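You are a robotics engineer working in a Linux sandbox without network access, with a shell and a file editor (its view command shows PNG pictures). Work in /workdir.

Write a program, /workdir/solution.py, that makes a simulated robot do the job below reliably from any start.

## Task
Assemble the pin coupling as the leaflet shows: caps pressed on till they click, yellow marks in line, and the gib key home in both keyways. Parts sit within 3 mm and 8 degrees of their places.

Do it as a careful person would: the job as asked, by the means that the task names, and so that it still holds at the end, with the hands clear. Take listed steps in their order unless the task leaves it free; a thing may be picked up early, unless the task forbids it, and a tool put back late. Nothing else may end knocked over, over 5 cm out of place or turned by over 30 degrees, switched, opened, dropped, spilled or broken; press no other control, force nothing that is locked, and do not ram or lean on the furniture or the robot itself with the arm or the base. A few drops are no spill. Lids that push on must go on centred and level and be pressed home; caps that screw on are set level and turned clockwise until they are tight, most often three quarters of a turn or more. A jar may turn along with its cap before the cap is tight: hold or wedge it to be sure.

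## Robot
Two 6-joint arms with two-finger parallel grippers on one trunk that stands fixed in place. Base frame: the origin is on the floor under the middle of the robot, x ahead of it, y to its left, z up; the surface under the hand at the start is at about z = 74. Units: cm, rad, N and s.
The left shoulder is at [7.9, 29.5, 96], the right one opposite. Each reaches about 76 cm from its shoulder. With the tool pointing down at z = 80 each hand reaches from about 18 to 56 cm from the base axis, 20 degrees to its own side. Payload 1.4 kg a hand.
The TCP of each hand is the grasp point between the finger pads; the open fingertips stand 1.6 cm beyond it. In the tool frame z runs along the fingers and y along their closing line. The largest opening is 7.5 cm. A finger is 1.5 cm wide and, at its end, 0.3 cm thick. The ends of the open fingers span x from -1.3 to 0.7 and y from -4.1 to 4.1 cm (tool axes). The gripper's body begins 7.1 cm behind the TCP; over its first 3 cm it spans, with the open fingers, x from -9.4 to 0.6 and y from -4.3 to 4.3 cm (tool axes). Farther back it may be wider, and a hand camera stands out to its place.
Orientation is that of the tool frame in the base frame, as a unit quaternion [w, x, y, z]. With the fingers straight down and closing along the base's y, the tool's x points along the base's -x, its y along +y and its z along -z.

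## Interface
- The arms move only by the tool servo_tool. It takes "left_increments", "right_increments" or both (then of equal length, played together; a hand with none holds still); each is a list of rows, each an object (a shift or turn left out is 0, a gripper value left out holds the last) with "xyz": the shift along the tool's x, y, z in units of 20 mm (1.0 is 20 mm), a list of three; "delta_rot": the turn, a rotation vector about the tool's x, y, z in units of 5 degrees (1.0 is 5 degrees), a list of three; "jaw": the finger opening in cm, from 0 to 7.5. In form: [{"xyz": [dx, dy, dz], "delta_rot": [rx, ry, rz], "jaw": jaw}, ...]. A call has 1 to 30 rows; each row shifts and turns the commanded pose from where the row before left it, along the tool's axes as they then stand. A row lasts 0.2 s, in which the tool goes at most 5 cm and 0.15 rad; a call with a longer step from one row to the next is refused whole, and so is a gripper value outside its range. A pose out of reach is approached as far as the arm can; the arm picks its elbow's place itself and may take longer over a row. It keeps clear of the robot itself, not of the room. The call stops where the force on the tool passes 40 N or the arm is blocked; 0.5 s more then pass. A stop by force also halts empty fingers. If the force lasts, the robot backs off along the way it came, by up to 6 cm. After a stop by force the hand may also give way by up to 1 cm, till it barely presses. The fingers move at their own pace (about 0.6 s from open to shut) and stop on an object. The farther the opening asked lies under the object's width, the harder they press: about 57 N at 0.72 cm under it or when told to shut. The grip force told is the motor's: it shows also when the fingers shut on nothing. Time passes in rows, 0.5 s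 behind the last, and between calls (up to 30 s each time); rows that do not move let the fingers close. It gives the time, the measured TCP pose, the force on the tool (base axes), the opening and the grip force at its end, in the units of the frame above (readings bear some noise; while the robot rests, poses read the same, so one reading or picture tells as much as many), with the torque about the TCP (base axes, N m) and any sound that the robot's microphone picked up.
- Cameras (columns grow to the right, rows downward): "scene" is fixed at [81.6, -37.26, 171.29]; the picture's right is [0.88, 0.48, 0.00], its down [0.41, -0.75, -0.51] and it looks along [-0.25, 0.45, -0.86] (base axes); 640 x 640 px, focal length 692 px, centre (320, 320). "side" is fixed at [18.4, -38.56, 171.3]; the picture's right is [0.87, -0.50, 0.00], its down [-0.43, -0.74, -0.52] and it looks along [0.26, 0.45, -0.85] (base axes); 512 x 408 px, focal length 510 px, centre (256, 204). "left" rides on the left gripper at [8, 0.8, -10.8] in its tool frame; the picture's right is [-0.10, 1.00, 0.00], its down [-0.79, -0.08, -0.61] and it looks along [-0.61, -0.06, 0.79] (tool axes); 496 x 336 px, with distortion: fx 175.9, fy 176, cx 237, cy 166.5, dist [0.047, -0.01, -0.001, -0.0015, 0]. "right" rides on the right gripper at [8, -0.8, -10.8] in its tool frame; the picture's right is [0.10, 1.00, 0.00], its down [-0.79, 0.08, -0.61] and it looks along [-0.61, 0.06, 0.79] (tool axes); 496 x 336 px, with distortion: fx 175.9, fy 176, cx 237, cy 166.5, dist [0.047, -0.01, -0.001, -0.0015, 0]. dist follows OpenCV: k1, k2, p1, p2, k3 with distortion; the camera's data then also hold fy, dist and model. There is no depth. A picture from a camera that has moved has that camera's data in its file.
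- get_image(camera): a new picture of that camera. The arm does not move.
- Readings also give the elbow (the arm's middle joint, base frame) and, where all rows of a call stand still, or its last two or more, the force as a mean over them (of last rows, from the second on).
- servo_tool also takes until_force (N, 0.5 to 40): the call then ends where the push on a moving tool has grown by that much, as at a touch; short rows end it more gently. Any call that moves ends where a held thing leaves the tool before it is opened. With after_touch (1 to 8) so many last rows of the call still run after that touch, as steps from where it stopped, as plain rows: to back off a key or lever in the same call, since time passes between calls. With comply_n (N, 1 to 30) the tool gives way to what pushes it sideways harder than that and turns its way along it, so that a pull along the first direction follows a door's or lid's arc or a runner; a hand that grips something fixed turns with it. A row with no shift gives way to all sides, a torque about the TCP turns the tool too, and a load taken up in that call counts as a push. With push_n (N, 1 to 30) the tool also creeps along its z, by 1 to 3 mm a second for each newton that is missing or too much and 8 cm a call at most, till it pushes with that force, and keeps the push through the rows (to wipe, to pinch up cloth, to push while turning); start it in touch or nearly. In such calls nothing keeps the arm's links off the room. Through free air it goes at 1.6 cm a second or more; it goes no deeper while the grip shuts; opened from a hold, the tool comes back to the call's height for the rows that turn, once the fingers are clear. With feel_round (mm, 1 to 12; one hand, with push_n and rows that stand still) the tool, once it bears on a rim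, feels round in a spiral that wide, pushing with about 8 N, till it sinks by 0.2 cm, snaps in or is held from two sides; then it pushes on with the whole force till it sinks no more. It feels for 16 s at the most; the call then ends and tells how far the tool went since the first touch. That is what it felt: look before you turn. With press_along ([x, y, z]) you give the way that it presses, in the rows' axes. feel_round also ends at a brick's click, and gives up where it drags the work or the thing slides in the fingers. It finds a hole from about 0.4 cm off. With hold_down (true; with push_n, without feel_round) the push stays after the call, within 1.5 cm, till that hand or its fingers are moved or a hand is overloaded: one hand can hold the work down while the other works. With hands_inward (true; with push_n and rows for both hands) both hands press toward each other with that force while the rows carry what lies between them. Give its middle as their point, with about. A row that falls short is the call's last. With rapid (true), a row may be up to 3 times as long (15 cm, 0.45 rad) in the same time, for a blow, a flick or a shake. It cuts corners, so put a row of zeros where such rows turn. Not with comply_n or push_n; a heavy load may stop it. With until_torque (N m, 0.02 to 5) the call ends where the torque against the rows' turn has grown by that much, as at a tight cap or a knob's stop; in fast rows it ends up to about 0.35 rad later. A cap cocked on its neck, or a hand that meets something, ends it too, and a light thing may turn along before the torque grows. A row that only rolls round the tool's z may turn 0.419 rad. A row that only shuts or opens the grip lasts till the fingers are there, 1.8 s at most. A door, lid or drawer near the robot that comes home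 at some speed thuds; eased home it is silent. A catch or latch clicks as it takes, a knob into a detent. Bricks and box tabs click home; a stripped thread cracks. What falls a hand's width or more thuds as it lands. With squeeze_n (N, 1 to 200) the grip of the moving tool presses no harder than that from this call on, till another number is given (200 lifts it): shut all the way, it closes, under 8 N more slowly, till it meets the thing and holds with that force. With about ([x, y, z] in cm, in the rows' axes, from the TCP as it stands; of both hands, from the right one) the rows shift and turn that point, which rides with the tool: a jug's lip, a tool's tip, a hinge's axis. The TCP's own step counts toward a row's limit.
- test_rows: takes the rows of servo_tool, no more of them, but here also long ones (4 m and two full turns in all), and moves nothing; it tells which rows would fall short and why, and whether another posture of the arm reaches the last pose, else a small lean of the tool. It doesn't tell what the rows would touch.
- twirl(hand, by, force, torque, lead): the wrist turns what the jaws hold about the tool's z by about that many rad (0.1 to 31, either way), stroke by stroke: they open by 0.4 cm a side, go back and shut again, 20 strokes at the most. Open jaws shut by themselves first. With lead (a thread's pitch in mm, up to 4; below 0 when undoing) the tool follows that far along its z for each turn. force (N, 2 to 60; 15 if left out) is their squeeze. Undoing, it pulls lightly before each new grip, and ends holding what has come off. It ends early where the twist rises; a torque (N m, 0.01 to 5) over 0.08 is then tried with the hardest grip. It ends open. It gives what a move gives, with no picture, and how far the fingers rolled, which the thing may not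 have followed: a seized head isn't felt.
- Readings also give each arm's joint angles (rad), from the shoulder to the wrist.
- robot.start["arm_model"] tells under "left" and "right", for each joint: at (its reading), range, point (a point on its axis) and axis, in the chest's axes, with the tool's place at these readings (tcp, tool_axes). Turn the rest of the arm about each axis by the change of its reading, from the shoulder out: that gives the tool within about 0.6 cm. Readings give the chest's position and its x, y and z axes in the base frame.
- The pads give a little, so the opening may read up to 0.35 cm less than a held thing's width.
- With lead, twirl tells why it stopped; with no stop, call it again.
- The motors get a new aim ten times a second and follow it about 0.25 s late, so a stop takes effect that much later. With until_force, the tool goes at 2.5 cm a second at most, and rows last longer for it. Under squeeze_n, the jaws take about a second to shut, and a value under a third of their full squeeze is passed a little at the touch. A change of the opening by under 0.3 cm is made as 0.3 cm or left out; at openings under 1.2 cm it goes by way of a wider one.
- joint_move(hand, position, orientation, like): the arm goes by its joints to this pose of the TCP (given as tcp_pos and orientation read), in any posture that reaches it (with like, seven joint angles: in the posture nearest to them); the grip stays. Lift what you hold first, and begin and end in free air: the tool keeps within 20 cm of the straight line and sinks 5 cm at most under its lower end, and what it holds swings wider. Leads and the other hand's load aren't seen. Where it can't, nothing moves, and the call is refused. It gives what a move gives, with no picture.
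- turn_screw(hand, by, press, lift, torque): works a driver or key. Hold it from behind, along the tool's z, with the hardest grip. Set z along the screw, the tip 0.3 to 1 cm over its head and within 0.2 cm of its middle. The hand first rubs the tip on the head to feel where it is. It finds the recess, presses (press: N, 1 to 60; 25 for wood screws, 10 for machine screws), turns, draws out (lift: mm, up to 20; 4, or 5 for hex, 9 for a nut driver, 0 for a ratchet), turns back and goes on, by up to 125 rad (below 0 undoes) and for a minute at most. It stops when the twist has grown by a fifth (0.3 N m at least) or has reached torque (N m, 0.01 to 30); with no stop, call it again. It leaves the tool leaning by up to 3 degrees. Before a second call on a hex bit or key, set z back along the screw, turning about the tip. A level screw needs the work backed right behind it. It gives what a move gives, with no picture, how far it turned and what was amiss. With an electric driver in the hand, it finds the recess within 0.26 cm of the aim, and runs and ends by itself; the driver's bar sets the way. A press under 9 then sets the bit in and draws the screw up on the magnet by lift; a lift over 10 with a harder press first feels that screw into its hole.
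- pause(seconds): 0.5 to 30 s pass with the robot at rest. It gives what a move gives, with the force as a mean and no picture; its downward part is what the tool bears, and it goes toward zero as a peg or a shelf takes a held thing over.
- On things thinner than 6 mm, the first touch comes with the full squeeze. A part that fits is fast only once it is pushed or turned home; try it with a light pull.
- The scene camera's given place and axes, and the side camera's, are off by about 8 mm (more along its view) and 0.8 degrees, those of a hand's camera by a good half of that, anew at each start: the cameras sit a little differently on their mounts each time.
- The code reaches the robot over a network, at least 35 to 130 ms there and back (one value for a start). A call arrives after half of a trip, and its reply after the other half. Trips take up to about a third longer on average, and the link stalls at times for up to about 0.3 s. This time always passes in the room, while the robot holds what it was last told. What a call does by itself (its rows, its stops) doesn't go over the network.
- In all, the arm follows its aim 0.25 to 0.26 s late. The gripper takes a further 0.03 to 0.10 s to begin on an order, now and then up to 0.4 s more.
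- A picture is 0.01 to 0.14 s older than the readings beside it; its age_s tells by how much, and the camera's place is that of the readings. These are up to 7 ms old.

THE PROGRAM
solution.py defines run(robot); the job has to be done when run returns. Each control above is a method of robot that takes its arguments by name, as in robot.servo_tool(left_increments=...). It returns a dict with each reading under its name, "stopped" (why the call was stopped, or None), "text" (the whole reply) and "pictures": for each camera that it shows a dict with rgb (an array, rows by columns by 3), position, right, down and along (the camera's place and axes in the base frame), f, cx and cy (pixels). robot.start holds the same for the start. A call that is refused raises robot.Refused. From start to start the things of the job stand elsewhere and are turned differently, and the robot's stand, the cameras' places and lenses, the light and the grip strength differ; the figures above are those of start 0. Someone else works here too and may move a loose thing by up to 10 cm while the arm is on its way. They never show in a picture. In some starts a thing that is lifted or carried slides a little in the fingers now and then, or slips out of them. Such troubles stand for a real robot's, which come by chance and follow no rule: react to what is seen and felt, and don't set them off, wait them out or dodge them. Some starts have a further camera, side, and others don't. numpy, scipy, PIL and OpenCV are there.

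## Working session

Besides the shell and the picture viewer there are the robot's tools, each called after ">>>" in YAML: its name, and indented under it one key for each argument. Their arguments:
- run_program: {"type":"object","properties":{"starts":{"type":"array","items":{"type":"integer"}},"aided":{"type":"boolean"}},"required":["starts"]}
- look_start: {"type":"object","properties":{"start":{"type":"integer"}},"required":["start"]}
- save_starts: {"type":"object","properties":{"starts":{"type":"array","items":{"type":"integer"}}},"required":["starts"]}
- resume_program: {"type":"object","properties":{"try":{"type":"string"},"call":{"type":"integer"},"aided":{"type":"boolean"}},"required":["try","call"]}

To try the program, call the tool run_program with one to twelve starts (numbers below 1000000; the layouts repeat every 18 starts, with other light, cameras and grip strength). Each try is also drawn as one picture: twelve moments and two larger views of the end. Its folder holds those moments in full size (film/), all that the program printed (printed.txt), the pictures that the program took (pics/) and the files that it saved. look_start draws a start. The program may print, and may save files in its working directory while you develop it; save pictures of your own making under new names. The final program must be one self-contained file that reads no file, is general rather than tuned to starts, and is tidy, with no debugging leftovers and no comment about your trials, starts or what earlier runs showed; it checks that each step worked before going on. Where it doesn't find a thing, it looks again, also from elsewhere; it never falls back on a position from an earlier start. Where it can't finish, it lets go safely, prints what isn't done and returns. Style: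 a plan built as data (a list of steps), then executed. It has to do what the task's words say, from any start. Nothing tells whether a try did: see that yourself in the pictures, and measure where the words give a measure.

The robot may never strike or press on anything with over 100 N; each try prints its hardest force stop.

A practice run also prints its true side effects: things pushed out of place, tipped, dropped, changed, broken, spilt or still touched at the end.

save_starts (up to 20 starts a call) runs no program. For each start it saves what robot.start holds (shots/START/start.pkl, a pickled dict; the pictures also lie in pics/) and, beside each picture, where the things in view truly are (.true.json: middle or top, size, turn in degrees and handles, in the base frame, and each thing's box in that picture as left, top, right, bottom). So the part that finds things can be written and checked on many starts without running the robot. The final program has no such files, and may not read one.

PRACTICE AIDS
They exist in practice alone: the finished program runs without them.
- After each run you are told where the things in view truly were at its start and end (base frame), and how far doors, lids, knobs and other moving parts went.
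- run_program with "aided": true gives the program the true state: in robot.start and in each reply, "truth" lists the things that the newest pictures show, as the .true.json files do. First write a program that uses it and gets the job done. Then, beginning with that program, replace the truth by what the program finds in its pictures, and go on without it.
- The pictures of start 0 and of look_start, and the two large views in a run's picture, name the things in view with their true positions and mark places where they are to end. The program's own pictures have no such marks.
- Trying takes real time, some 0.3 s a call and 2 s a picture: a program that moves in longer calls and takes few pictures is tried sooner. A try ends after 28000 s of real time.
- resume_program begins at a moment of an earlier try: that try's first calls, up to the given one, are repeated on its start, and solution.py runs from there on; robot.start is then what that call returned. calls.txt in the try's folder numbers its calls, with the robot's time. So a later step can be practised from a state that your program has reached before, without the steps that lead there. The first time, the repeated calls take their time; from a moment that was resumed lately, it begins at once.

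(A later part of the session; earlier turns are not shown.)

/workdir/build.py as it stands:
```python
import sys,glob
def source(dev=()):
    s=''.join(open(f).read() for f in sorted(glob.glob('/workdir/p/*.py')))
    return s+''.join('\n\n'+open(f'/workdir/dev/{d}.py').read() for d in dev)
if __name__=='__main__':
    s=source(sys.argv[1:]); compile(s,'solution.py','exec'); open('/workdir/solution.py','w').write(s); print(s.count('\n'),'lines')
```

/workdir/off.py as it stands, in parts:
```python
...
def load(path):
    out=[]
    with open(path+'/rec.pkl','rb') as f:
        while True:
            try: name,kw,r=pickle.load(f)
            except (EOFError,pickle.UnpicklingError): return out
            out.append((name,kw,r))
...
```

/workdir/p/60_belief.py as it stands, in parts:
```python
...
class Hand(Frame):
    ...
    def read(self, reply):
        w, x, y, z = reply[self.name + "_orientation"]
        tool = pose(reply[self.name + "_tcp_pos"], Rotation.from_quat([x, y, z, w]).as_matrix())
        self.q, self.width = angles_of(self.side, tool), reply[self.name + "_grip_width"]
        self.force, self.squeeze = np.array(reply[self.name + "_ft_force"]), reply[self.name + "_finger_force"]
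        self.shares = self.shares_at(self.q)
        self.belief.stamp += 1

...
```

```bash
cd /workdir; cat p/88_work.py p/90_plan.py dev/log.py dev/rec.py dev/goon.py
```

```text
# ---------------------------------------------------------------- taking parts and putting them in

LINED_UP = 0.1        # how far beside its seat a part may stand before it is pushed in
HOME = 0.25           # and how far from its place when it is in
PRESS_FORCE = 12.0
TRIES = 12


def centred(hold, grip):
    """A part's pose in the tool frame once the pads have squared and centred it."""
    R = turn(np.cross(grip[:3, 2], unit(grip[:3, 2] * (1, 0, 1)))) @ grip[:3, :3]
    if hold in KEY.holds:
        face = R[:, abs(R[1]).argmax()]
        R = turn(np.cross(face, np.sign(face[1]) * Y)) @ R
    return pose(carry(grip, hold.pinch) * (1, 0, 1) - R @ hold.pinch, R)


def offset(thing, seat):
    """Where a part's foot stands in a seat's frame."""
    return carry(inv(seat.T), thing.T[:3, 3])


def turn_in(thing, seat):
    return azimuth((inv(seat.T) @ thing.T)[:3, 0])


def has_caught(thing, seat):
    return is_upright(thing.T) and offset(thing, seat)[2] < seat.bite and norm(offset(thing, seat)[:2]) < 0.4


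def is_aligned(thing, seat):
    return has_caught(thing, seat) and not (thing.kind.keyed and abs(turn_in(thing, seat)) > rad(6))


class Worker:
    def __init__(self, robot):
        self.scene = Scene(robot)
        self.motion = Motion(robot, self.scene)
        self.lookout = Lookout(self.scene, self.motion)

    # ---- taking

    def reach_for(self, thing, stance):
        """Brings the open fingers round a part, looking at it on the way."""
        hand, motion = stance.hand, self.motion

        def tool(height=0.0):
            return steadied(hand, shifted(stance.tool(thing.T), height * Z), Z)

        motion.travel(hand, hover_of(hand, tool(), stance.lift), tool(), max(stance.opening, stance.grip.hold.width + 2))
        self.lookout.confirm(hand, thing, 0.6)
        motion.line(hand, hover_of(hand, tool(), stance.lift - 0.6), jaw=stance.opening)
        self.lookout.confirm(hand, thing)
        for height in (0.3, 0.0, 0.0, 0.0):
            motion.lower(hand, tool(height), TOUCH_FORCE + 6, step=0.5)
            self.scene.look(hand.name, thing)
            if norm((hand.T - tool())[:3, 3]) < 0.15:
                break
        if not thing.depth and 0 < fingertips(tool()) - carry(thing.T, thing.kind.shape.corners)[:, 2].min() < 0.2:
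            motion.lower(hand, tool(-0.8), TOUCH_FORCE - 2, step=0.15)
        return norm((hand.T - tool())[:3, 3]) < 0.6

    def grasp(self, thing, stance):
        hand, hold, kind = stance.hand, stance.grip.hold, thing.kind
        if self.reach_for(thing, stance):
            hand.idle = hand.force
            self.motion.jaw(hand, 0, squeeze_n=kind.squeeze)
        if not hand.grips(hold):
            self.motion.jaw(hand, stance.opening)
            self.motion.rise(hand, 1.0, stance.lift)
            self.scene.lose(thing)
            raise Trouble(f"the fingers missed the {kind.name}")
        thing.rebase(stance.variant)
        spin = 0.5 + deg(math.sqrt(thing.doubt(hand)[5, 5])) * (kind is not KEY)
        thing.reset(centred(hold, inv(hand.T) @ thing.T), spread_of(0.02, 0.02, 0.02, 0.3, 0.3, spin), hand)
        hand.held, hand.hold, thing.state = thing, hold, "held"
        hand.allow_slip(0.08, 1.5)

    # ---- putting in

    def observe(self, hand, seat, thing):
        """Looks at a part and its seat with the hand's own camera and, at a seat with a rim, with the other's."""
        if hand.held:
            hand.allow_slip(0.015, 0.3)
        stack = [seat.parent] + self.scene.on(seat.parent) * (seat.parent.kind is PIN) if seat.parent else []
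        return [self.scene.look(watcher.name, *stack, thing) for watcher in [hand] + [self.motion.other(hand)] * bool(seat.rims)]

    def line_up(self, hand, seat, tool, rim):
        """Comes down to just over a rim, looking after each step."""
        for height in [1.0] * bool(norm(offset(hand.held, seat)[:2]) > 0.4) + [0.55, 0.5, 0.45]:
            self.motion.line(hand, tool(rim + height), until_force=TOUCH_FORCE + 6)
            self.observe(hand, seat, hand.held)
            if height < 1 and norm(offset(hand.held, seat)[:2]) < LINED_UP:
                break

    def push(self, hand, seat, force, **options):
        self.motion.press(hand, force, seat.T[:3, 2], **options)
        hand.allow_slip(0.05, 1)
        self.observe(hand, seat, hand.held)

    def insert(self, hand, seat, tool, feel):
        """Lowers the held part into a seat, feeling round on a rim if asked to. Returns whether it has caught."""
        thing = hand.held
        for rim in seat.rims:
            self.line_up(hand, seat, tool, rim)
        hand.idle = hand.force
        for force in (TOUCH_FORCE, TOUCH_FORCE + 5):
            self.motion.lower(hand, tool(-1.0), force, up=seat.over(1)[:3, 3] - seat.T[:3, 3])
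            hand.allow_slip(0.05, 1)
            self.observe(hand, seat, thing)
            if (thing.T - seat.T)[2, 3] < min(seat.rims, default=0.1) + 0.15:
                break
        if feel and seat.rims and not has_caught(thing, seat):
            self.push(hand, seat, PRESS_FORCE, feel_round=3)
        return has_caught(thing, seat) or not seat.rims

    def press_home(self, hand, seat):
        clicks, force = self.motion.clicks, max(seat.force, PRESS_FORCE)
        for more in (0, 5) if seat.force or (seat.rims and offset(hand.held, seat)[2] > HOME / 2) else ():
            self.push(hand, seat, force + more)
            if self.motion.clicks > clicks if seat.clicks else offset(hand.held, seat)[2] < HOME / 2:
                break

    def put(self, hand, seat):
        """Takes the held part to a seat and leaves it there."""
        thing, motion, pushes = hand.held, self.motion, 0

        def tool(height):
            return steadied(hand, seat.over(height) @ stance.variant @ inv(thing.local), thing.local[:3, 3])

        for _ in range(5):
            stances = (Planner(self.scene, thing, care).put(hand, Grip(hand.hold, thing.local), seat) for care in CARES)
            stance = next(filter(None, stances), None)
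            if not stance:
                raise Trouble(f"no room to put the {thing.kind.name} in as it is held")
            motion.travel(hand, hover_of(hand, tool(0), stance.lift), tool(0))
            if seat.rims:
                self.lookout.watch(hand, tool(min(seat.rims)), tool(0))
            self.observe(hand, seat, thing)
            if norm(twist_of(inv(stance.grip.local) @ thing.local) * (1, 1, 1, 3, 3, 0)) > 0.5:
                continue
            if self.insert(hand, seat, tool, feel=pushes > 0):
                self.press_home(hand, seat)
                return self.let_go(hand, seat, stance)
            pushes += 1
            height = offset(thing, seat)[2]
            motion.rise(hand, seat.depth + 0.4 - height, max(stance.lift - height, 1.0))
        raise Trouble(f"the {thing.kind.name} doesn't go in")

    def let_go(self, hand, seat, stance):
        """Opens the fingers, lifts them clear and looks whether the part has stayed."""
        thing = hand.held
        place = replace(seat, local=seat.local @ spun(turn_in(thing, seat)))
        hand.held, thing.state = None, "loose"
        self.settle(thing, place, 0.0)
        if seat.parent and seat.parent.kind is PIN:
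            seat.parent.loosen(spread_of(0.01, 0.01, 0, PIN.wobble, PIN.wobble, 0))
        self.motion.jaw(hand, stance.opening)
        self.motion.rise(hand, 1.0, stance.lift)
        closer = ([self.scene.look(viewer.name, thing)] for viewer in self.lookout.circle(thing.middle))
        merit = 0.0
        for views in chained([self.observe(hand, seat, thing)], islice(closer, 2)):
            merit = self.judge(Search(self.scene, views), thing, place)
            if merit > CLEAR_MERIT:
                break
        if merit < DOUBTFUL_MERIT:
            self.scene.lose(thing)
            raise Trouble(f"the {thing.kind.name} hasn't stayed in its place")
        if thing.kind is SHAFT and is_upright(thing.T):
            self.lookout.find_keyway(thing)

    def settle(self, thing, place, height):
        """Takes a part to be at rest at a height over a place."""
        spread = level_spread(place.T, 0.03 if place.rims else 0.3, 2, thing.kind.wobble, 0.12)
        thing.reset(place.local @ pose(height * Z), spread, place.parent)
        thing.depth = max(place.depth - height, 0.0)

    def judge(self, search, thing, place):
        """How well some pictures bear out a part in its place, or else higher up or turned; it is taken to be there."""
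        merit = search.worth(thing)[0]
        others = [(height, 0) for height in np.arange(0.4, place.depth + 0.1, 0.2) if merit < SURE_MERIT]
        others += [(0, quarter * math.pi / 2) for quarter in (1, 2, 3) if thing.kind.mark]
        rival, height, angle = max([(0, 0, 0)] + [(search.joint_merit(thing.kind, place.over(height) @ spun(angle), but=thing), height, angle)
                                                  for height, angle in others])
        if rival > max(merit + 0.15, CLEAR_MERIT):
            self.settle(thing, replace(place, local=place.local @ spun(angle)), height)
            return rival
        return merit

    def set_down(self, hand):
        """Stands or lays the held part where there is room for it."""
        planner, grip = Planner(self.scene, hand.held), Grip(hand.hold, hand.held.local)
        for places in (planner.stands, planner.beds):
            for place in places():
                if planner.put(hand, grip, place):
                    return self.put(hand, place)
        raise Trouble(f"no place for the {hand.held.kind.name}")

    # ---- whole steps

    def choose(self, kind, seat):
        """The loose part of a kind that is easiest to bring to a seat, and its route."""
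        parts = [thing for thing in self.scene.all(kind) if thing.state == "loose"]
        parts.sort(key=lambda thing: (thing.merit < FAIR_MERIT, not is_upright(thing.T), norm(thing.middle - seat.T[:3, 3])))
        for care, thing in product(CARES, parts):
            if not thing.turn_known and is_upright(thing.T):
                self.lookout.find_keyway(thing)
            route = Planner(self.scene, thing, care).route(seat)
            if route.pick:
                return thing, route
        return None, None

    def bring(self, thing, route):
        stance = route.pick
        self.grasp(thing, stance)
        self.motion.rise(stance.hand, thing.depth + 0.4, thing.depth + 2, thing.T[:3, 2] if thing.depth else Z)
        self.scene.look(stance.hand.name, thing)
        self.put(stance.hand, route.seat)

    def press_again(self, thing, seat):
        """Grips a part that has caught in its seat anew and presses it on."""
        planner = Planner(self.scene, thing, 0.5)
        stance = next((pick for pick in planner.picks(thing.T, thing.depth) if planner.put(pick.hand, pick.grip, seat)), None)
        if not stance:
            raise Trouble(f"no room to press the {thing.kind.name} on")
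        self.grasp(thing, stance)
        self.press_home(stance.hand, replace(seat, force=max(seat.force, PRESS_FORCE)))
        self.let_go(stance.hand, seat, replace(stance, lift=max(stance.lift, seat.depth + 1.2)))

    def free_hands(self):
        for hand in self.scene.hands.values():
            if hand.held:
                self.set_down(hand)

    def fit_part(self, kind, seat):
        """Brings a part of a kind home in a seat and returns it."""
        clicks, presses, swings = self.motion.clicks, 0, [0.0, 0.5, -0.5]
        for _ in range(TRIES):
            try:
                self.free_hands()
                self.lookout.seek_lost()
                thing = next((thing for thing in self.scene.all(kind) if is_aligned(thing, seat)), None)
                if thing:
                    if norm(offset(thing, seat)) < HOME and (not seat.clicks or self.motion.clicks > clicks or presses > 1):
                        thing.state = "seated"
                        return thing
                    presses += 1
                    self.press_again(thing, seat)
                    continue
                thing, route = self.choose(kind, seat)
                if thing:
                    self.bring(thing, route)
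                elif swings:
                    self.lookout.survey(swings.pop(0))
                else:
                    raise GiveUp(f"no {kind.name} can be found or reached")
            except Trouble as trouble:
                print(trouble)
        raise GiveUp(f"the {kind.name} could not be put in")

    def stand_down(self):
        """Lets go of what is held, over the table if there is no better place, and draws both hands back."""
        for action in (self.free_hands, self.free_hands, self.lay_down, self.motion.park_both):
            try:
                action()
            except Trouble as trouble:
                print(trouble)

    def lay_down(self):
        for hand in self.scene.hands.values():
            if hand.held:
                self.motion.lower(hand, shifted(hand.T, (TABLE - fingertips(hand.T)) * Z), TOUCH_FORCE, step=0.5)
                self.scene.forget(hand.held)
                hand.held = None
                self.motion.jaw(hand, hand.width + 1.5)
                self.motion.rise(hand, 4.0, 6.0)


# ---------------------------------------------------------------- the plan

@dataclass
class Step:
    name: str
    kind: Kind
    on: str          # the step whose part carries it
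    at: tuple        # its place in that part's frame
    rims: tuple      # the rest is as in Seat
    bite: float
    force: float = 0.0
    clicks: bool = False


PINS = list(enumerate(sorted(PIN_PLACES), 1))
PLAN = [
    Step("centring piece", CENTRING, "lower half", (0, 0, FLANGE_TOP - 0.6), (0.6,), 0.35),
    *[Step(f"pin {i}", PIN, "lower half", (*at, FLANGE_TOP - 1.3), (1.3,), 1.0) for i, at in PINS],
    *[Step(f"washer {i}", WASHER, f"pin {i}", (0, 0, 1.8), (2.7,), 1.7) for i, _ in PINS],
    *[Step(f"buffer {i}", BUFFER, f"pin {i}", (0, 0, 2.2), (2.3,), 1.9, 20) for i, _ in PINS],
    *[Step(f"cap {i}", CAP, f"pin {i}", (0, 0, 3.9), (0.6,), 0.45, 25, clicks=True) for i, _ in PINS],
    Step("upper half", UPPER, "lower half", (0, 0, FLANGE_TOP + 1.0), (2.75, 1.5), 1.2),
    Step("shaft", SHAFT, "upper half", (0, 0, 0.6), (2.8,), 2.4),
    Step("gib key", KEY, "upper half", (0, 1.02, HUB_TOP - 2.5), (5.9, 2.5), 2.1, 20),
]


def find_base(worker):
    worker.lookout.first_look()
    for swing in (0.0, 0.5, -0.5):
        worker.lookout.survey(swing)
        if worker.scene.all(BASE):
            return worker.scene.all(BASE)[0]
    raise GiveUp("the lower half can't be found")


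def carry_out(worker, step, done):
    seat = Seat(done[step.on], pose(step.at), step.rims, step.bite, step.force, step.clicks)
    done[step.name] = worker.fit_part(step.kind, seat)


def run(robot):
    worker, done = Worker(robot), {}
    try:
        done["lower half"] = find_base(worker)
        for step in PLAN:
            carry_out(worker, step, done)
    except GiveUp as reason:
        print(reason)
    finally:
        worker.stand_down()
        left = [step.name for step in PLAN if step.name not in done]
        print("Not done: " + ", ".join(left) if left else "The coupling is assembled.")
LOG = open("log.txt", "a") if "OFFLINE" not in globals() else sys.stdout
DEV = {}
def log(*a):
    r = DEV["robot"]
    print(f"[{r.n} {r.clock:.0f}s]", *a, file=LOG, flush=True)
def _wrap(cls, name, before=None, after=None):
    f = getattr(cls, name)
    def g(self, *a, **k):
        if before: before(self, *a, **k)
        r = f(self, *a, **k)
        if after: after(self, r, *a, **k)
        return r
    setattr(cls, name, g)
def _sig(t, o): return np.sqrt(np.diag(t.doubt(o)))[:3] * 10
def _st(T): return f"tilt {deg(tilt_of(T)):.0f} head {deg(wrap(azimuth(T[:3, 1]) - math.pi / 2)):.0f}"
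_wrap(Worker, "grasp", before=lambda s, t, st: log("PICK", t.kind.name, t.T[:3, 3], "lying" * (not is_upright(t.T)), st.hand.name, _st(st.tool(t.T)), "open", round(st.opening, 2), "cost", round(st.cost, 1)),
      after=lambda s, r, t, st: log(" picked w", st.hand.width, "F", st.hand.squeeze, "grip err mm/deg", twist_of(inv(st.grip.local) @ t.local) * ([10] * 3 + [57.3] * 3)))
_wrap(Worker, "put", before=lambda s, h, seat: log("PUT", h.held.kind.name, seat.T[:3, 3], seat.rims, seat.parent and seat.parent.kind.name))
_wrap(Worker, "judge", after=lambda s, r, se, t, p: log(" judge", round(r, 2), "at", offset(t, p) * 10))
_wrap(Worker, "insert", after=lambda s, r, h, *a, **k: log(" insert ->", r, k))
_wrap(Worker, "press_again", before=lambda s, t, seat: log("AGAIN", t.kind.name, offset(t, seat) * 10))
_wrap(Lookout, "confirm", after=lambda s, v, h, t, *a: log("  confirm", t.T[:3, 3], "rate", round(v.seen[t].rate, 2), "sur", round(v.seen[t].surprise, 1), "sig", _sig(t, h)))
_wrap(Lookout, "find_keyway", after=lambda s, r, t: log(" KEYWAY", round(deg(azimuth(t.T[:3, 1])), 1), "base", round(deg(azimuth(s.scene.all(BASE)[0].T[:3, 1])), 1)))
def _obs(s, views, h, seat, t):
    o = inv(seat.T) @ t.T
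    log("  obs off", seat.T[:3, :3] @ o[:3, 3] * 10, "lean", round(deg(angle_between(o[:3, 2], Z)), 1), ("yaw %.1f" % deg(azimuth(o[:3, 0]))) * t.kind.keyed, "sig", _sig(t, seat.parent),
        " | ".join(" ".join(f"{x.kind.name[:3]}:{f.rate:.2f}/{f.surprise:.0f}" for x, f in v.seen.items() if x in (t, seat.parent) or x.kind is BASE) for v in views))
_wrap(Worker, "observe", after=_obs)
def _call(s, _, h, rows, **k):
    r = DEV["robot"].last
    extra = [l for l in r["text"].split("\n") if not l.split(":")[0].strip() in r and l.strip() and "joints allow" not in l]
    new = {k: v for k, v in r.items() if k not in DEV["robot"].start and k != "stopped" and "allow" not in k}
    if r["stopped"] or extra or new or "push_n" in k: log("   STOP", k, str(r["stopped"])[:260].replace("the force on the tool changed by as much as was asked; the commanded pose now lies on the row's line, as far along as the tool got", "force"), "F", h.force - h.idle, [e[:200] for e in extra[:4] if e != r["stopped"]], new)
_wrap(Motion, "call", after=_call)
_wrap(Lookout, "watch", after=lambda s, r, h, T, *a: log("  watch from", s.motion.other(h).camera.T[:3, 3] - T[:3, 3], h.name, _st(T)))
def _things(s, r, *a, **k): log("SEARCHED", [(t.kind.name[:6], t.T[:2, 3].round().astype(int).tolist(), round(float(t.merit), 1)) for t in s.scene.things if t.state != "seated"])
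_wrap(Lookout, "search", after=_things)
_wrap(Scene, "forget", before=lambda s, t: log("   forget", t.kind.name, t.T[:3, 3]))
_wrap(Scene, "has_slipped", after=lambda s, r, v, h: r and log("   SLIP", h.held.kind.name, "own" * (v.frame is h.camera)))
_init = Trouble.__init__
Trouble.__init__ = lambda s, *a: (_init(s, *a), log("   TROUBLE", *a))[0]
if "STEPS" in globals(): PLAN = PLAN[:STEPS]
_SHARED = {f"{k.name}{i}": x for k in FIXTURES + PARTS + (LEAFLET,) for i, x in enumerate((k, *k.holds))}
_SHARED.update({c.__name__: c for c in (Worker, Scene, Motion, Lookout, Belief, Frame, Thing, Hand)})
def save_state(worker, done, path):
    p = pickle.Pickler(open(path, "wb")); ids = {id(v): k for k, v in _SHARED.items()}; ids[id(DEV["robot"])] = "robot"
    p.persistent_id = lambda o: ids.get(id(o)); p.dump((worker, done))
def load_state(f):
    p = pickle.Unpickler(f); p.persistent_load = lambda k: DEV["robot"] if k == "robot" else _SHARED[k]
    return p.load()
_carry = carry_out
def carry_out(worker, step, done):
    if step.name in done: return
    log("STEP", step.name)
    if "OFFLINE" not in globals(): save_state(worker, done, f"state_{DEV['robot'].n}_{step.name.replace(' ', '')}.pkl")
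    _carry(worker, step, done)
_run = run
def run(robot):
    DEV["robot"] = robot = Recorder(robot) if "OFFLINE" not in globals() else robot
    try:
        if "STATE" in globals():
            import base64, io, zlib
            worker, done = load_state(io.BytesIO(zlib.decompress(base64.b64decode(STATE))))
            try:
                for step in PLAN: carry_out(worker, step, done)
            finally: worker.stand_down()
        else: _run(robot)
    except Exception as e:
        if type(e).__name__ == "End": raise
        log(traceback.format_exc()); print("EXC", repr(e))
import pickle, time, traceback, sys
np.set_printoptions(precision=2, suppress=True, linewidth=200)
class Recorder:
    def __init__(s, robot):
        s.robot, s.Refused, s.start, s.f = robot, robot.Refused, robot.start, open("rec.pkl", "wb")
        s.n, s.clock = 0, 0
        s.put("start", {}, robot.start)
    def put(s, name, kw, r):
        r = dict(r)
        s.clock = r.get("clock", s.clock)
        if r.get("pictures"):
            r["pictures"] = {c: {**p, "rgb": cv2.imencode(".png", p["rgb"], [cv2.IMWRITE_PNG_COMPRESSION, 1])[1]} for c, p in r["pictures"].items()}
        pickle.dump((name, kw, r), s.f); s.f.flush()
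    def __getattr__(s, name):
        def call(**kw):
            s.n += 1
            try:
                r = getattr(s.robot, name)(**kw)
            except s.Refused as e:
                s.put(name, kw, {"refused": str(e)}); raise
            s.put(name, kw, r); s.last = r
            return r
        return call
_carry2, _failed = carry_out, []
def carry_out(worker, step, done):
    if step.on not in done or step.kind in _failed: return
    try: _carry2(worker, step, done)
    except Exception as e:
        if type(e).__name__ == "End": raise
        log("FAILED", step.name, traceback.format_exc() if not isinstance(e, GiveUp) else e); _failed.append(step.kind)
        worker.stand_down()
```

```bash
cd /workdir; ls runs/011_start*/snap.pkl; cat lg.py off.py t26.py; ls runs/011_start54 | head -40
```

```text
import sys,re
def lines(p):
    for l in open(p if p.endswith('.txt') else p+'/log.txt'):
        l=l.rstrip()
        l=re.sub(r"'(left|right)_mean force': \[[^]]*\],? ?|'stops so far': \d+,? ?|'stopped in row[^:]*: (\"[^\"]*\"|'[^']*'),? ?|; the commanded pose is now the measured one|np.float64| \[\] ","",l)
        if re.search(r"STOP None F \[[^]]*\] ?\{\}",l): continue
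        l=re.sub(r" +"," ",l).replace("[ ","[").replace(" ]","]")
        yield l
if __name__=='__main__':
    a,b=(int(sys.argv[2]),int(sys.argv[3])) if len(sys.argv)>3 else (0,1e9); pat=sys.argv[4] if len(sys.argv)>4 else ''
    n=0;last=None
    for l in lines(sys.argv[1]):
        m=re.match(r"\[(\d+) ",l); n=int(m[1]) if m else n
        if a<=n<=b and re.search(pat,l): print(l[:230])
import sys,pickle,json,time
sys.path.insert(0,'/workdir')
from build import source
from tools import sheet
exec(compile(source(),'solution.py','exec'))
open('/workdir/v/solution.py','w').write(source())
np.set_printoptions(precision=2,suppress=True,linewidth=200)
def draw(view,placed,S=2,box=None,flip=False,blockers=None,colour=(0,255,0)):
    im=(255*(view.rgb/255.)**0.7).astype(np.uint8)
    x0,y0,x1,y1=box or (0,0,*view.size)
    x0,y0=max(int(x0),0),max(int(y0),0)
    im=np.ascontiguousarray(im[y0:int(y1),x0:int(x1)])
    if S>20: S=S/max(im.shape[:2])
    im=cv2.resize(im,None,fx=S,fy=S,interpolation=cv2.INTER_CUBIC)
    for sh,T in placed:
        if not(sh.rims or sh.lines): continue
        l=view.outline(sh,T,view.before(sh,T,[x for x in (blockers or placed) if x[0] is not sh or not np.allclose(x[1],T)]),max(1.0,5/S))
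        for u in l.uv: cv2.circle(im,tuple((((u-[x0,y0]+0.5)*S-0.5)*16).astype(int).tolist()),10,colour,-1,cv2.LINE_AA,4)
    return im[::-1,::-1] if flip else im
def around(view,p,r):
    u=view.pixels(np.array(p,float)); k=view.scale(np.array(p,float))*r
    return (u[0]-k,u[1]-k,u[0]+k,u[1]+k)
class R: pass
NAMES={'drive pin':PIN,'brass pin washer':WASHER,'rubber buffer':BUFFER,'keywayed shaft':SHAFT,'gib key':KEY,'centring piece':CENTRING,'upper coupling half':UPPER}
def truth_of(i):
    out=[]
    for c in ('scene','side','left','right'):
        try: T=json.load(open(f'/workdir/shots/{i}/pics/000_{c}.true.json'))['things']
        except FileNotFoundError: continue
        for t in T:
            if not any(o['name']==t['name'] and o['centre']==t['centre'] for o in out): out.append(t)
    return out
def report(S,truth):
    txt=[];worst=0
    pairs=[(min(S.all(NAMES.get(t['name'],CAP)),key=lambda x:norm(x.middle-t['centre'])).middle,t['centre']) for t in truth if S.all(NAMES.get(t['name'],CAP))]
    pairs=np.array([p for p in pairs if norm(p[0]-p[1])<3]); M=np.eye(4)
    if len(pairs)>2:
        for _ in range(3):
            a,b=pairs[:,0,:2],pairs[:,1,:2]; w=1/(0.1+norm(carry(M,pairs[:,0])[:,:2]-b,axis=1)**2); ca,cb=w@a/w.sum(),w@b/w.sum()
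            an=math.atan2(w@((a-ca)[:,0]*(b-cb)[:,1]-(a-ca)[:,1]*(b-cb)[:,0]),w@((a-ca)*(b-cb)).sum(1))
            M=pose(np.r_[cb,0])@pose(R=turn(an*Z))@pose(-np.r_[ca,0])
    truth=[{**t,'centre':carry(inv(M),t['centre']).round(2),'yaw':t['yaw']-deg(azimuth(M[:3,0]))} for t in truth]
    for t in truth:
        k=NAMES.get(t['name'],CAP); c=[x for x in S.all(k)]
        if not c: txt.append(f"no {k.name}"); continue
        x=min(c,key=lambda x:norm(x.middle-t['centre'])); d=norm(x.middle-t['centre']); tilt=deg(angle_between(x.T[:3,2],Z))
        if d>1.2: txt.append(f"miss {k.name} {t['centre']} tilt {t['tilt']}"); continue
        worst=max(worst,d)
        if abs(tilt-t['tilt'])>8 and not(k.two_way and abs(180-tilt-t['tilt'])<8): txt.append(f"tilt {k.name} {tilt:.0f} vs {t['tilt']}")
        if k in(UPPER,KEY) or (k is SHAFT and x.turn_known):
            e=deg(wrap(azimuth(x.T[:3,1])-rad(t['yaw'])))
            if abs(e)>4: txt.append(f"yaw {k.name} {e:.0f}")
    lack={k.name:k.count-len(S.all(k)) for k in FIXTURES+PARTS+(LEAFLET,) if len(S.all(k))!=k.count}
    return f"worst {worst:.2f} lack {lack} {txt} low {[(t.kind.name,round(float(t.merit),2)) for t in S.things if t.merit<1.3]}"
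def load(path):
    out=[]
    with open(path+'/rec.pkl','rb') as f:
        while True:
            try: name,kw,r=pickle.load(f)
            except (EOFError,pickle.UnpicklingError): return out
            out.append((name,kw,r))
def unpack(r):
    r=dict(r)
    if r.get('pictures'): r['pictures']={c:{**p,'rgb':cv2.imdecode(p['rgb'],cv2.IMREAD_COLOR)} for c,p in r['pictures'].items()}
    return r
class Fake:
    "kinematic stand-in: rows are followed exactly; pictures are the start's"
    class Refused(Exception): pass
    def __init__(s,start):
        s.start=start; s.r={k:v for k,v in start.items() if k!='pictures'}; s.T={}
        for n in SIDES:
            w,x,y,z=start[n+'_orientation']; s.T[n]=pose(start[n+'_tcp_pos'],Rotation.from_quat([x,y,z,w]).as_matrix())
    def get_image(s,camera): return {'pictures':{camera:s.start['pictures'][camera]}}
    def servo_tool(s,**kw):
        for n in SIDES:
            for row in kw.get(n+'_increments',[]):
                d=np.r_[np.array(row.get('xyz',[0,0,0]))*2,np.radians(np.array(row.get('delta_rot',[0,0,0]))*5)]
                assert norm(d[:3])<5 and norm(d[3:])<.15,d
                s.T[n]=s.T[n]@twist(d); s.r['clock']+=.2
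                if 'jaw' in row: s.r[n+'_grip_width']=row['jaw']
            x,y,z,w=Rotation.from_matrix(s.T[n][:3,:3]).as_quat(); s.r[n+'_orientation']=[w,x,y,z]; s.r[n+'_tcp_pos']=s.T[n][:3,3].tolist()
        s.r['clock']+=.5
        return dict(s.r)
KINDS={k.name:k for k in FIXTURES+PARTS+(LEAFLET,)}
def snaps(path): return pickle.load(open(path+'/snap.pkl','rb'))
def view_of(s):
    f=R(); f.T=s['T']; v=View({**s['picture'],'rgb':cv2.imdecode(s['picture']['rgb'],cv2.IMREAD_COLOR)},f); v.table_colour=s['colour']
    v.placed=[(KINDS[t['kind']].shape,t['T']) for t in s['things']]
    v.hands=[(gripper(round(h['width'],2)),h['T']) for h in s['hands'].values()]
    return v
def crop(s,p=None,r=3,S=320,outline=True):
    v=view_of(s)
    if p is None: p=[carry(t['T'],KINDS[t['kind']].shape.middle) for t in s['things'] if t['wanted']][-1]
    return draw(v,v.placed+v.hands if outline else [],S,around(v,p,r),flip=s['camera'] in SIDES)
exec(open('/workdir/off.py').read())
run,kind,r=sys.argv[1],sys.argv[2],float(sys.argv[3]); N=int(sys.argv[4]); lo,hi=(map(int,sys.argv[5:7]) if len(sys.argv)>6 else (0,1e9))
ss=[(s,t) for s in snaps('runs/'+run) if lo<=s['n']<=hi and s['camera'] in SIDES for t in [t for t in s['things'] if t['kind']==kind and t['wanted']][:1]]
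ss=[ss[i] for i in np.unique(np.linspace(0,len(ss)-1,N).astype(int))]
ims=[];tags=[]
for s,t in ss:
    for o in (False,True): ims.append(crop(s,carry(t['T'],KINDS[kind].shape.middle),r,200,outline=o)); tags.append(f"{s['n']} {s['camera'][0]} {t['fit'] and round(t['fit'][1],2)}"*(not o))
sheet(ims,'v/a.png',8,tags)
calls.txt
film
film.png
log.txt
pics
printed.txt
rec.pkl
solution.py
state_122_pin3.pkl
state_146_pin4.pkl
state_183_washer1.pkl
state_210_washer2.pkl
state_24_centringpiece.pkl
state_328_buffer1.pkl
state_361_buffer2.pkl
state_596_cap1.pkl
state_63_pin1.pkl
state_653_cap2.pkl
state_690_cap3.pkl
state_718_cap4.pkl
state_749_upperhalf.pkl
state_792_shaft.pkl
state_837_gibkey.pkl
state_92_pin2.pklls: cannot access 'runs/011_start*/snap.pkl': No such file or directory
```

```bash
cd /workdir; for n in 54 55 57 58 59 60 61 62 64 66 68 69; do echo "== $n (L$((n%18)))"; grep -E "TROUBLE|FAILED" runs/011_start$n/log.txt | sed -E 's/^\[([0-9]+) [0-9]+s\] +/\1 /; s/TROUBLE //' | awk '{k=$1; $1=""; if ($0!=p){ if(p!="") printf "%s[%s x%d];", p, f, c; p=$0; f=k; c=0}; c++} END{printf "%s[%s x%d]\n", p, f, c}'; tail -1 runs/011_start$n/log.txt | cut -c1-20; done
```

```text
== 54 (L0)
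 no room to put the washer in as it is held[258 x3]; no place for the washer[323 x9]; FAILED washer 2 the washer could not be put in[323 x1]; no place for the washer[323 x2]; FAILED buffer 2 the buffer could not be put in[595 x1]; the right hand can't reach that far[896 x1]; no place for the gib key[896 x10]; FAILED gib key the gib key could not be put in[896 x1]; no place for the gib key[896 x2]
[898 910s]    STOP {
== 55 (L1)
 the pin isn't where it was[110 x12]; FAILED pin 2 the pin could not be put in[220 x1]; no room to put the gib key in as it is held[530 x1]; the right hand can't reach that far[539 x1]; no place for the gib key[539 x9]; FAILED gib key the gib key could not be put in[539 x1]; no place for the gib key[539 x2]
[541 669s]    STOP {
== 57 (L3)
 the pin isn't where it was[90 x1]; the fingers missed the pin[179 x2]; no room to put the pin in as it is held[250 x1]; the fingers missed the washer[305 x2]; the washer isn't where it was[412 x12]; FAILED washer 4 the washer could not be put in[652 x1]; FAILED buffer 4 the buffer could not be put in[1001 x1]; the gib key isn't where it was[1267 x4]
[1394 1626s]    STOP
== 58 (L4)
 FAILED pin 4 no pin can be found or reached[205 x1]; the washer isn't where it was[245 x1]; no room to put the washer in as it is held[285 x1]
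[748 804s]  judge 1.
== 59 (L5)
 the pin isn't where it was[112 x1]; FAILED pin 4 no pin can be found or reached[263 x1]
[662 752s]  judge 1.
== 60 (L6)
 the pin isn't where it was[66 x2]; the pin doesn't go in[180 x1]; the fingers missed the pin[286 x1]; FAILED washer 1 no washer can be found or reached[411 x1]; FAILED buffer 1 the buffer could not be put in[651 x1]; the gib key isn't where it was[934 x1]; the right hand can't reach that far[990 x1]; the gib key isn't where it was[1031 x1]; FAILED gib key no gib key can be found or reached[1112 x1]
[1112 1257s] FAILED 
== 61 (L7)
 no way for the right hand[154 x12]; FAILED pin 4 the pin could not be put in[154 x1]; no way for the right hand[154 x2]; no room to put the washer in as it is held[169 x1]; the fingers missed the gib key[619 x2]; no room to put the gib key in as it is held[663 x1]; no place for the gib key[663 x9]; FAILED gib key the gib key could not be put in[663 x1]; no place for the gib key[663 x2]
[667 777s]    STOP {
== 62 (L8)
 the washer isn't where it was[253 x1]; no room to put the washer in as it is held[305 x1]; no place for the washer[305 x11]; FAILED washer 4 the washer could not be put in[305 x1]; no place for the washer[305 x2]; the buffer isn't where it was[311 x1]; FAILED buffer 4 the buffer could not be put in[656 x1]; the shaft isn't where it was[839 x1]; FAILED gib key no gib key can be found or reached[981 x1]
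[981 1090s] FAILED g
== 64 (L10)
 the fingers missed the centring piece[36 x1]; the pin isn't where it was[128 x1]; the washer isn't where it was[315 x2]; no room to put the washer in as it is held[395 x1]; no place for the washer[395 x11]; FAILED washer 4 the washer could not be put in[395 x1]; no place for the washer[395 x2]; the cap hasn't stayed in its place[830 x1]; no room to put the gib key in as it is held[1138 x3]; the right hand can't reach that far[1311 x1]; no place for the gib key[1311 x7]; FAILED gib key the gib key could not be put in[1311 x1]; no place for the gib key[1311 x2]
[1317 1406s]    STOP
== 66 (L12)
 no room to put the centring piece in as it is held[67 x1]; the pin isn't where it was[112 x2]; the right hand can't reach that far[915 x1]; no place for the gib key[915 x10]; FAILED gib key the gib key could not be put in[915 x1]; no place for the gib key[915 x2]
[917 912s]    STOP {
== 68 (L14)
 the washer doesn't go in[317 x1]; the buffer isn't where it was[470 x1]; the shaft hasn't stayed in its place[842 x1]; the shaft isn't where it was[852 x1]
[937 1072s]  judge 1
== 69 (L15)
 the fingers missed the pin[88 x1]; the pin isn't where it was[177 x1]; the fingers missed the pin[226 x1]; the buffer hasn't stayed in its place[543 x1]; the cap hasn't stayed in its place[803 x2]; the cap isn't where it was[908 x1]; FAILED cap 2 no cap can be found or reached[989 x1]; the upper half isn't where it was[991 x1]; the shaft isn't where it was[1057 x1]
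[1181 1295s]  judge 
```

```bash
cd /workdir; python3 lg.py runs/011_start54 837 897 | grep -v "no place"; echo; python3 lg.py runs/011_start55 470 540 | grep -v "no place"
```

```text
[837 841s] confirm [51.39 8.56 80.85] rate 0.67 sur 0.3 sig [0.3 0.24 0.28]
[837 841s] KEYWAY -89.6 base -90.2
[837 841s] STEP gib key
[837 841s] PICK gib key [57.2 32.52 74.55] left tilt 27 head 77 open 2.57 cost 1.7
[839 845s] confirm [57.19 32.43 74.53] rate 0.7 sur 13.9 sig [0.56 1.07 0.77]
[841 846s] confirm [57.13 32.37 74.49] rate 0.52 sur 3.0 sig [0.37 0.95 0.65]
[848 852s] STOP {'squeeze_n': 200} None F [0.1 -0.8 1.6]{}
[848 852s] picked w 0.5 F 56.9 grip err mm/deg [-0. -0.85 -0.9 0.26 0. -0.]
[850 854s] PUT gib key [38.49 28.44 74.6] (1.4,) pin rack
[852 864s] watch from [9.64 -30.57 9.97] left tilt 23 head 59
[854 864s] obs off [1.62 -1.74 30.27] lean 0.6 yaw -0.1 sig [0.22 0.38 0.35] low:0.85/5 gib:0.70/1 | pin:0.81/1 gib:0.68/3
[857 866s] obs off [0.25 -1.36 19.83] lean 1.0 yaw -0.2 sig [0.2 0.32 0.29] low:0.89/2 gib:0.68/0 | pin:0.78/17 gib:0.64/2
[860 867s] obs off [0.49 1.23 18.67] lean 1.1 yaw -0.1 sig [0.19 0.3 0.27] low:0.88/0 gib:0.72/0 | pin:0.79/3 gib:0.53/3
[863 868s] obs off [0. 0.6 17.74] lean 1.2 yaw -0.2 sig [0.18 0.29 0.26] low:0.88/1 gib:0.70/0 | pin:0.79/3 gib:0.52/2
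[864 871s] STOP {'until_force': 8.0} stopped in row 10 (left hand): force F [0.5 -0.6 2.3]{}
[866 871s] obs off [1.46 1.25 -0.06] lean 0.5 yaw -0.1 sig [0.16 0.55 0.34] low:0.80/0 pin:0.88/29 gib:0.44/0 | pin:0.77/4 gib:0.47/4
[866 871s] insert -> True {'feel': False}
[867 873s] STOP {} None F [-0.8 -0.1 -0.1]{}
[870 874s] obs off [0.13 -0.05 0.86] lean 0.1 yaw 0.2 sig [0.19 0.29 0.56] low:0.89/3 pin:0.89/22 gib:0.39/1 | pin:0.79/6
[870 874s] judge 1.08 at [-0.14 -0.02 0.86]
[872 876s] judge 1.51 at [-0.22 0.01 0.69]
[872 876s] PICK gib key [38.49 28.44 74.67] right tilt 51 head 60 open 2.0 cost 1.6
[876 886s] confirm [38.38 28.69 74.69] rate 0.38 sur 1.8 sig [0.18 0.83 0.41]
[878 887s] confirm [38.36 28.71 74.68] rate 0.49 sur 1.9 sig [0.17 0.69 0.32]
[887 894s] STOP {'squeeze_n': 200} None F [1.7 2.5 1.3]{}
[887 894s] picked w 0.48 F 56.9 grip err mm/deg [0. 1.34 -0.8 0.34 -0. 0.]
[889 896s] PUT gib key [51.39 7.53 81.14] (5.9, 2.5) upper half
[891 902s] watch from [-31.85 -7.08 10.53] right tilt 50 head 89
[893 902s] obs off [0.75 -3.59 74.69] lean 0.4 yaw -0.1 sig [0.15 0.92 0.4] low:0.90/4 upp:0.76/8 gib:0.72/0 | low:0.72/5 upp:0.62/2
[896 904s] SLIP gib key
[896 904s] obs off [1.59 0.77 71.32] lean 16.5 yaw 0.7 sig [0.59 0.59 0.49] low:0.91/1 upp:0.75/8 gib:0.72/0 | low:0.72/3 upp:0.63/1 gib:0.66/11
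[896 904s] TROUBLE the right hand can't reach that far
[896 904s] FAILED gib key the gib key could not be put in
[897 909s] STOP {'until_force': 8.0} stopped in row 14 (right hand): force F [-2.9 -3.9 2.1]{}
[897 909s] forget gib key [51.29 7.86 83.12]

[471 576s] obs off [0.24 0.14 0.4] lean 0.2 yaw -0.0 sig [0.21 0.19 0.21] low:0.77/1 upp:0.76/3 sha:0.66/1 | low:0.75/0 upp:0.54/0 sha:0.55/2
[471 576s] judge 1.64 at [-0.23 -0.15 0.4]
[473 579s] confirm [51.46 3.86 80.8] rate 0.6 sur 0.4 sig [0.39 0.19 0.34]
[475 583s] confirm [51.45 3.86 80.8] rate 0.6 sur 1.3 sig [0.21 0.41 0.4]
[478 590s] confirm [51.47 3.87 80.79] rate 0.47 sur 4.3 sig [0.24 0.32 0.33]
[480 593s] confirm [51.47 3.88 80.8] rate 0.65 sur 0.2 sig [0.26 0.21 0.24]
[480 593s] KEYWAY -92.1 base -90.2
[480 593s] STEP gib key
[480 593s] PICK gib key [60.52 22.49 74.48] left tilt 32 head -63 open 2.57 cost 1.5
[482 597s] confirm [60.41 22.29 74.5] rate 0.7 sur 2.8 sig [0.35 1.34 0.7]
[484 598s] confirm [60.44 22.31 74.5] rate 0.73 sur 1.0 sig [0.28 1.23 0.64]
[493 606s] STOP {'squeeze_n': 200} None F [-7. 1.2 0.2]{}
[493 606s] picked w 0.49 F 52.2 grip err mm/deg [-0. 0.17 -0.96 -0.14 -0. -0.]
[495 608s] PUT gib key [38.46 23.82 74.61] (1.4,) pin rack
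[497 615s] watch from [6.38 -24.84 13.24] left tilt 32 head -90
[499 615s] obs off [0.59 4.39 28.07] lean 1.0 yaw 0.2 sig [0.1 0.62 0.36] low:0.58/8 pin:0.92/29 gib:0.78/1 | pin:0.82/1 gib:0.49/5
[502 617s] obs off [0.8 1.41 24.45] lean 1.1 yaw -0.3 sig [0.09 0.5 0.29] low:0.57/2 pin:0.92/4 gib:0.78/2 | pin:0.80/1 gib:0.58/3
[505 618s] obs off [0.58 -0.13 19.76] lean 1.0 yaw -0.5 sig [0.08 0.47 0.27] low:0.58/1 pin:0.90/3 gib:0.73/2 | pin:0.79/0 gib:0.67/0
[506 621s] STOP {'until_force': 8.0} stopped in row 10 (left hand): force F [-1.2 0.2 0.3]{}
[508 621s] obs off [0.07 -1.06 -0.01] lean 0.8 yaw -0.5 sig [0.11 0.78 0.36] low:0.60/1 pin:0.92/9 gib:0.51/1 | pin:0.77/6 gib:0.42/0
[508 621s] insert -> True {'feel': False}
[509 623s] STOP {} None F [0.3 0.2 -0.7]{}
[512 624s] obs off [0.13 0.04 0.35] lean 0.2 yaw -1.6 sig [0.15 0.27 0.39] low:0.60/1 pin:0.92/7 gib:0.70/2 | pin:0.82/14 gib:0.34/0
[512 624s] judge 1.6 at [-0.13 -0.04 0.35]
[512 624s] PICK gib key [38.45 23.81 74.65] right tilt 46 head 88 open 2.0 cost 1.4
[515 632s] confirm [38.38 23.83 74.72] rate 0.48 sur 1.0 sig [0.17 0.9 0.42]
[517 633s] confirm [38.38 23.8 74.72] rate 0.58 sur 0.3 sig [0.15 0.71 0.3]
[522 637s] STOP {'squeeze_n': 200} None F [-0.3 -0.7 -0.6]{}
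[522 637s] picked w 0.47 F 51.9 grip err mm/deg [0. 0.64 0.35 0.26 -0. 0.]
[525 640s] PUT gib key [51.39 2.83 81.07] (5.9, 2.5) upper half
[528 649s] watch from [-33.13 1.5 9.89] right tilt 46 head 88
[530 649s] SLIP gib key
[530 649s] obs off [-0.45 -2.38 80.95] lean 4.9 yaw -0.1 sig [0.6 0.43 0.72] low:0.76/1 upp:0.75/3 gib:0.64/0 | low:0.69/2 upp:0.63/5 gib:0.52/2
[530 649s] TROUBLE no room to put the gib key in as it is held
[530 649s] PUT gib key [38.39 23.78 74.68] (1.4,) pin rack
[534 663s] watch from [-7.91 32.19 10.26] right tilt 41 head 30
[536 663s] obs off [-3.68 3.59 28.21] lean 0.9 yaw 0.9 sig [0.19 0.34 0.5] low:0.83/7 pin:0.91/17 gib:0.58/1 | low:0.50/3 pin:0.87/7 gib:0.60/1
[539 664s] SLIP gib key
[539 664s] obs off [3.29 0.39 23.06] lean 12.4 yaw -0.4 sig [0.59 0.53 0.57] low:0.81/2 pin:0.91/2 gib:0.61/1 | low:0.49/2 pin:0.88/3 gib:0.67/6
[539 664s] TROUBLE the right hand can't reach that far
[539 664s] FAILED gib key the gib key could not be put in
[540 668s] STOP {'until_force': 8.0} stopped in row 8 (right hand): force F [-0.3 -1.3 -0.5]{}
[540 668s] forget gib key [38.87 23.91 74.92]
```

```bash
cd /workdir; cat t25.py; cat rp.py; cat > tr.py <<'E'
"tr.py RUN kind a b : truth of things near calls"
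exec(open('/workdir/off.py').read())
rec=load('runs/'+sys.argv[1]); a,b=int(sys.argv[3]),int(sys.argv[4]); last=None
for n,(name,kw,r) in enumerate(rec):
    if a<=n<=b and r.get('truth'):
        t=r['truth']; t=t['things'] if isinstance(t,dict) else t
        s=[(x['centre'],x['tilt'],x['yaw']) for x in t if sys.argv[2] in x['name']]
        if s and s!=last: print(n,kw.get('camera',''),*s); last=s
E
python3 tr.py 011_start54 gib 885 897;python3 tr.py 011_start55 gib 520 540
```

```text
exec(open('/workdir/off.py').read())
NAMES['red retaining cap']=CAP
def errors(path):
    ss=snaps(path); out=[]
    b=[t for t in ss[-1]['things'] if t['kind']=='lower half'][0]['T']
    cs=[np.array(t['centre']) for s in ss for t in s['truth'] or [] if t['name'] in('centring piece','upper coupling half') and 79.6<t['centre'][2]<82 and norm(np.array(t['centre'])[:2]-b[:2,3])<2.5]
    B=pose(np.r_[np.median(cs,0)[:2].round(),74],turn(math.pi*Z))
    for s in ss:
        b=[t for t in s['things'] if t['kind']=='lower half'][0]['T']; M=B@inv(b)
        for t in s['things']:
            if t['state']=='held':
                k=KINDS[t['kind']]; p=carry(M@t['T'],k.shape.middle)
                c=[x for x in s['truth'] or [] if NAMES.get(x['name']) is k]
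                if c:
                    x=min(c,key=lambda x:norm(p-x['centre']))
                    if norm(p-x['centre'])<2.5: out.append((s,t,x,(p-x['centre'])*10,norm(p-carry(B,(0,0,6))),M))
    return out
if __name__=='__main__':
    a,b=map(int,sys.argv[2:4])
    for s,t,x,e,d,M in errors(sys.argv[1]):
        if a<=s['n']<=b: print(s['n'],s['camera'][0],t['kind'],x['centre'],'tilt',x['tilt'],round(deg(angle_between(t['T'][:3,2],Z)),1),'yaw',x['yaw'],round(deg(azimuth((M@t['T'])[:3,1]))),'err',e.round(1),t['fit'] and round(t['fit'][1],2))
"replay(path) -> namespace of that run's own program; ns['go']() plays it"
import sys,pickle,io
import numpy as np,cv2
class End(Exception): pass
class Replay:
    class Refused(Exception): pass
    def __init__(s,path,upto=10**9):
        s.f=open(path+'/rec.pkl','rb'); s.n=0; s.clock=0; s.upto=upto; s.start=s.next('start',{}); s.n=0
    def next(s,want,kw):
        try: name,k,r=pickle.load(s.f)
        except (EOFError,pickle.UnpicklingError): raise End()
        s.n+=1
        if s.n>s.upto: raise End()
        if name!=want or (name=='get_image' and k!=kw): print('DIVERGED at',s.n,name,k if name=='get_image' else '',want); raise End()
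        if 'refused' in r: raise s.Refused(r['refused'])
        r=dict(r); s.clock=r.get('clock',s.clock); s.kw=k
        if r.get('pictures'): r['pictures']={c:{**p,'rgb':cv2.imdecode(p['rgb'],cv2.IMREAD_COLOR)} for c,p in r['pictures'].items()}
        s.last=r
        return r
    def __getattr__(s,name): return lambda **kw: s.next(name,kw)
def replay(path,upto=10**9,quiet=True,src=None):
    ns={'OFFLINE':True,'__name__':'sol'}
    import types; m=types.ModuleType('sol'); m.__dict__.update(ns); sys.modules['sol']=m; ns=m.__dict__
    exec(compile(src or open(path+'/solution.py').read(),path+'/solution.py','exec'),ns)
    if quiet: ns['LOG']=io.StringIO(); ns['print']=lambda *a,**k:None
    rob=ns['ROBOT']=Replay(path,upto)
    def go():
        try: ns['run'](rob)
        except End: pass
    ns['go']=go
    return ns
def snapshots(path,upto=10**9):
    "what each look had: picture, camera pose, things, hands"
    ns=replay(path,upto); out=[]; look=ns['Scene'].look; rob=ns['ROBOT']
    def hook(S,camera,*wanted,**k):
        before={id(t):t.T.copy() for t in S.things}
        v=look(S,camera,*wanted,**k); p=dict(rob.last['pictures'][camera]); p['rgb']=cv2.imencode('.png',p['rgb'])[1]
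        out.append(dict(n=rob.n,camera=camera,picture=p,T=v.frame.T.copy(),colour=v.table_colour,truth=rob.last.get('truth'),
            things=[dict(kind=t.kind.name,T=t.T.copy(),before=before.get(id(t)),state=t.state,wanted=t in wanted,id=id(t),doubt=t.doubt(v.frame),fit=(v.seen[t].seen,v.seen[t].rate,v.seen[t].surprise) if t in v.seen else None) for t in S.things],
            hands={n:dict(T=h.T.copy(),q=h.q.copy(),true_q=h.true_q.copy(),width=h.width,play=h.play.copy(),errors=h.errors.copy(),held=h.held and id(h.held),force=h.force) for n,h in S.hands.items()}))
        return v
    ns['Scene'].look=hook; ns['go']()
    pickle.dump(out,open(path+'/snap.pkl','wb'))
if __name__=='__main__':
    for p in sys.argv[1:]: snapshots(p); print(p,'ok')
885  ([37.7, 28.1, 76.4], 19, -115.0)
887  ([37.8, 28.1, 76.4], 18, -117.0)
888  ([37.6, 28.1, 79.6], 18, -117.0)
890  ([51.2, 6.7, 90.3], 17, -90.0)
891  ([51.1, 6.7, 90.4], 17, -90.0)
894  ([51.2, 7.2, 89.8], 17, -90.0)
897  ([51.1, 7.3, 84.6], 18, -90.0)
520  ([38.0, 23.0, 76.4], 20, -88.0)
522  ([38.0, 23.0, 76.4], 20, -92.0)
523  ([37.9, 23.0, 79.1], 20, -92.0)
524  ([37.9, 22.9, 79.7], 20, -92.0)
526  ([37.9, 22.9, 79.8], 20, -92.0)
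527  ([50.9, 2.0, 90.5], 20, -92.0)
528  ([50.9, 2.0, 90.4], 20, -92.0)
533  ([37.0, 23.8, 78.9], 16, -150.0)
534  ([37.0, 23.8, 78.8], 16, -150.0)
537  ([37.5, 23.4, 78.6], 15, -151.0)
538 right ([37.6, 23.4, 78.6], 15, -151.0)
540  ([37.7, 23.5, 76.4], 16, -151.0)
```

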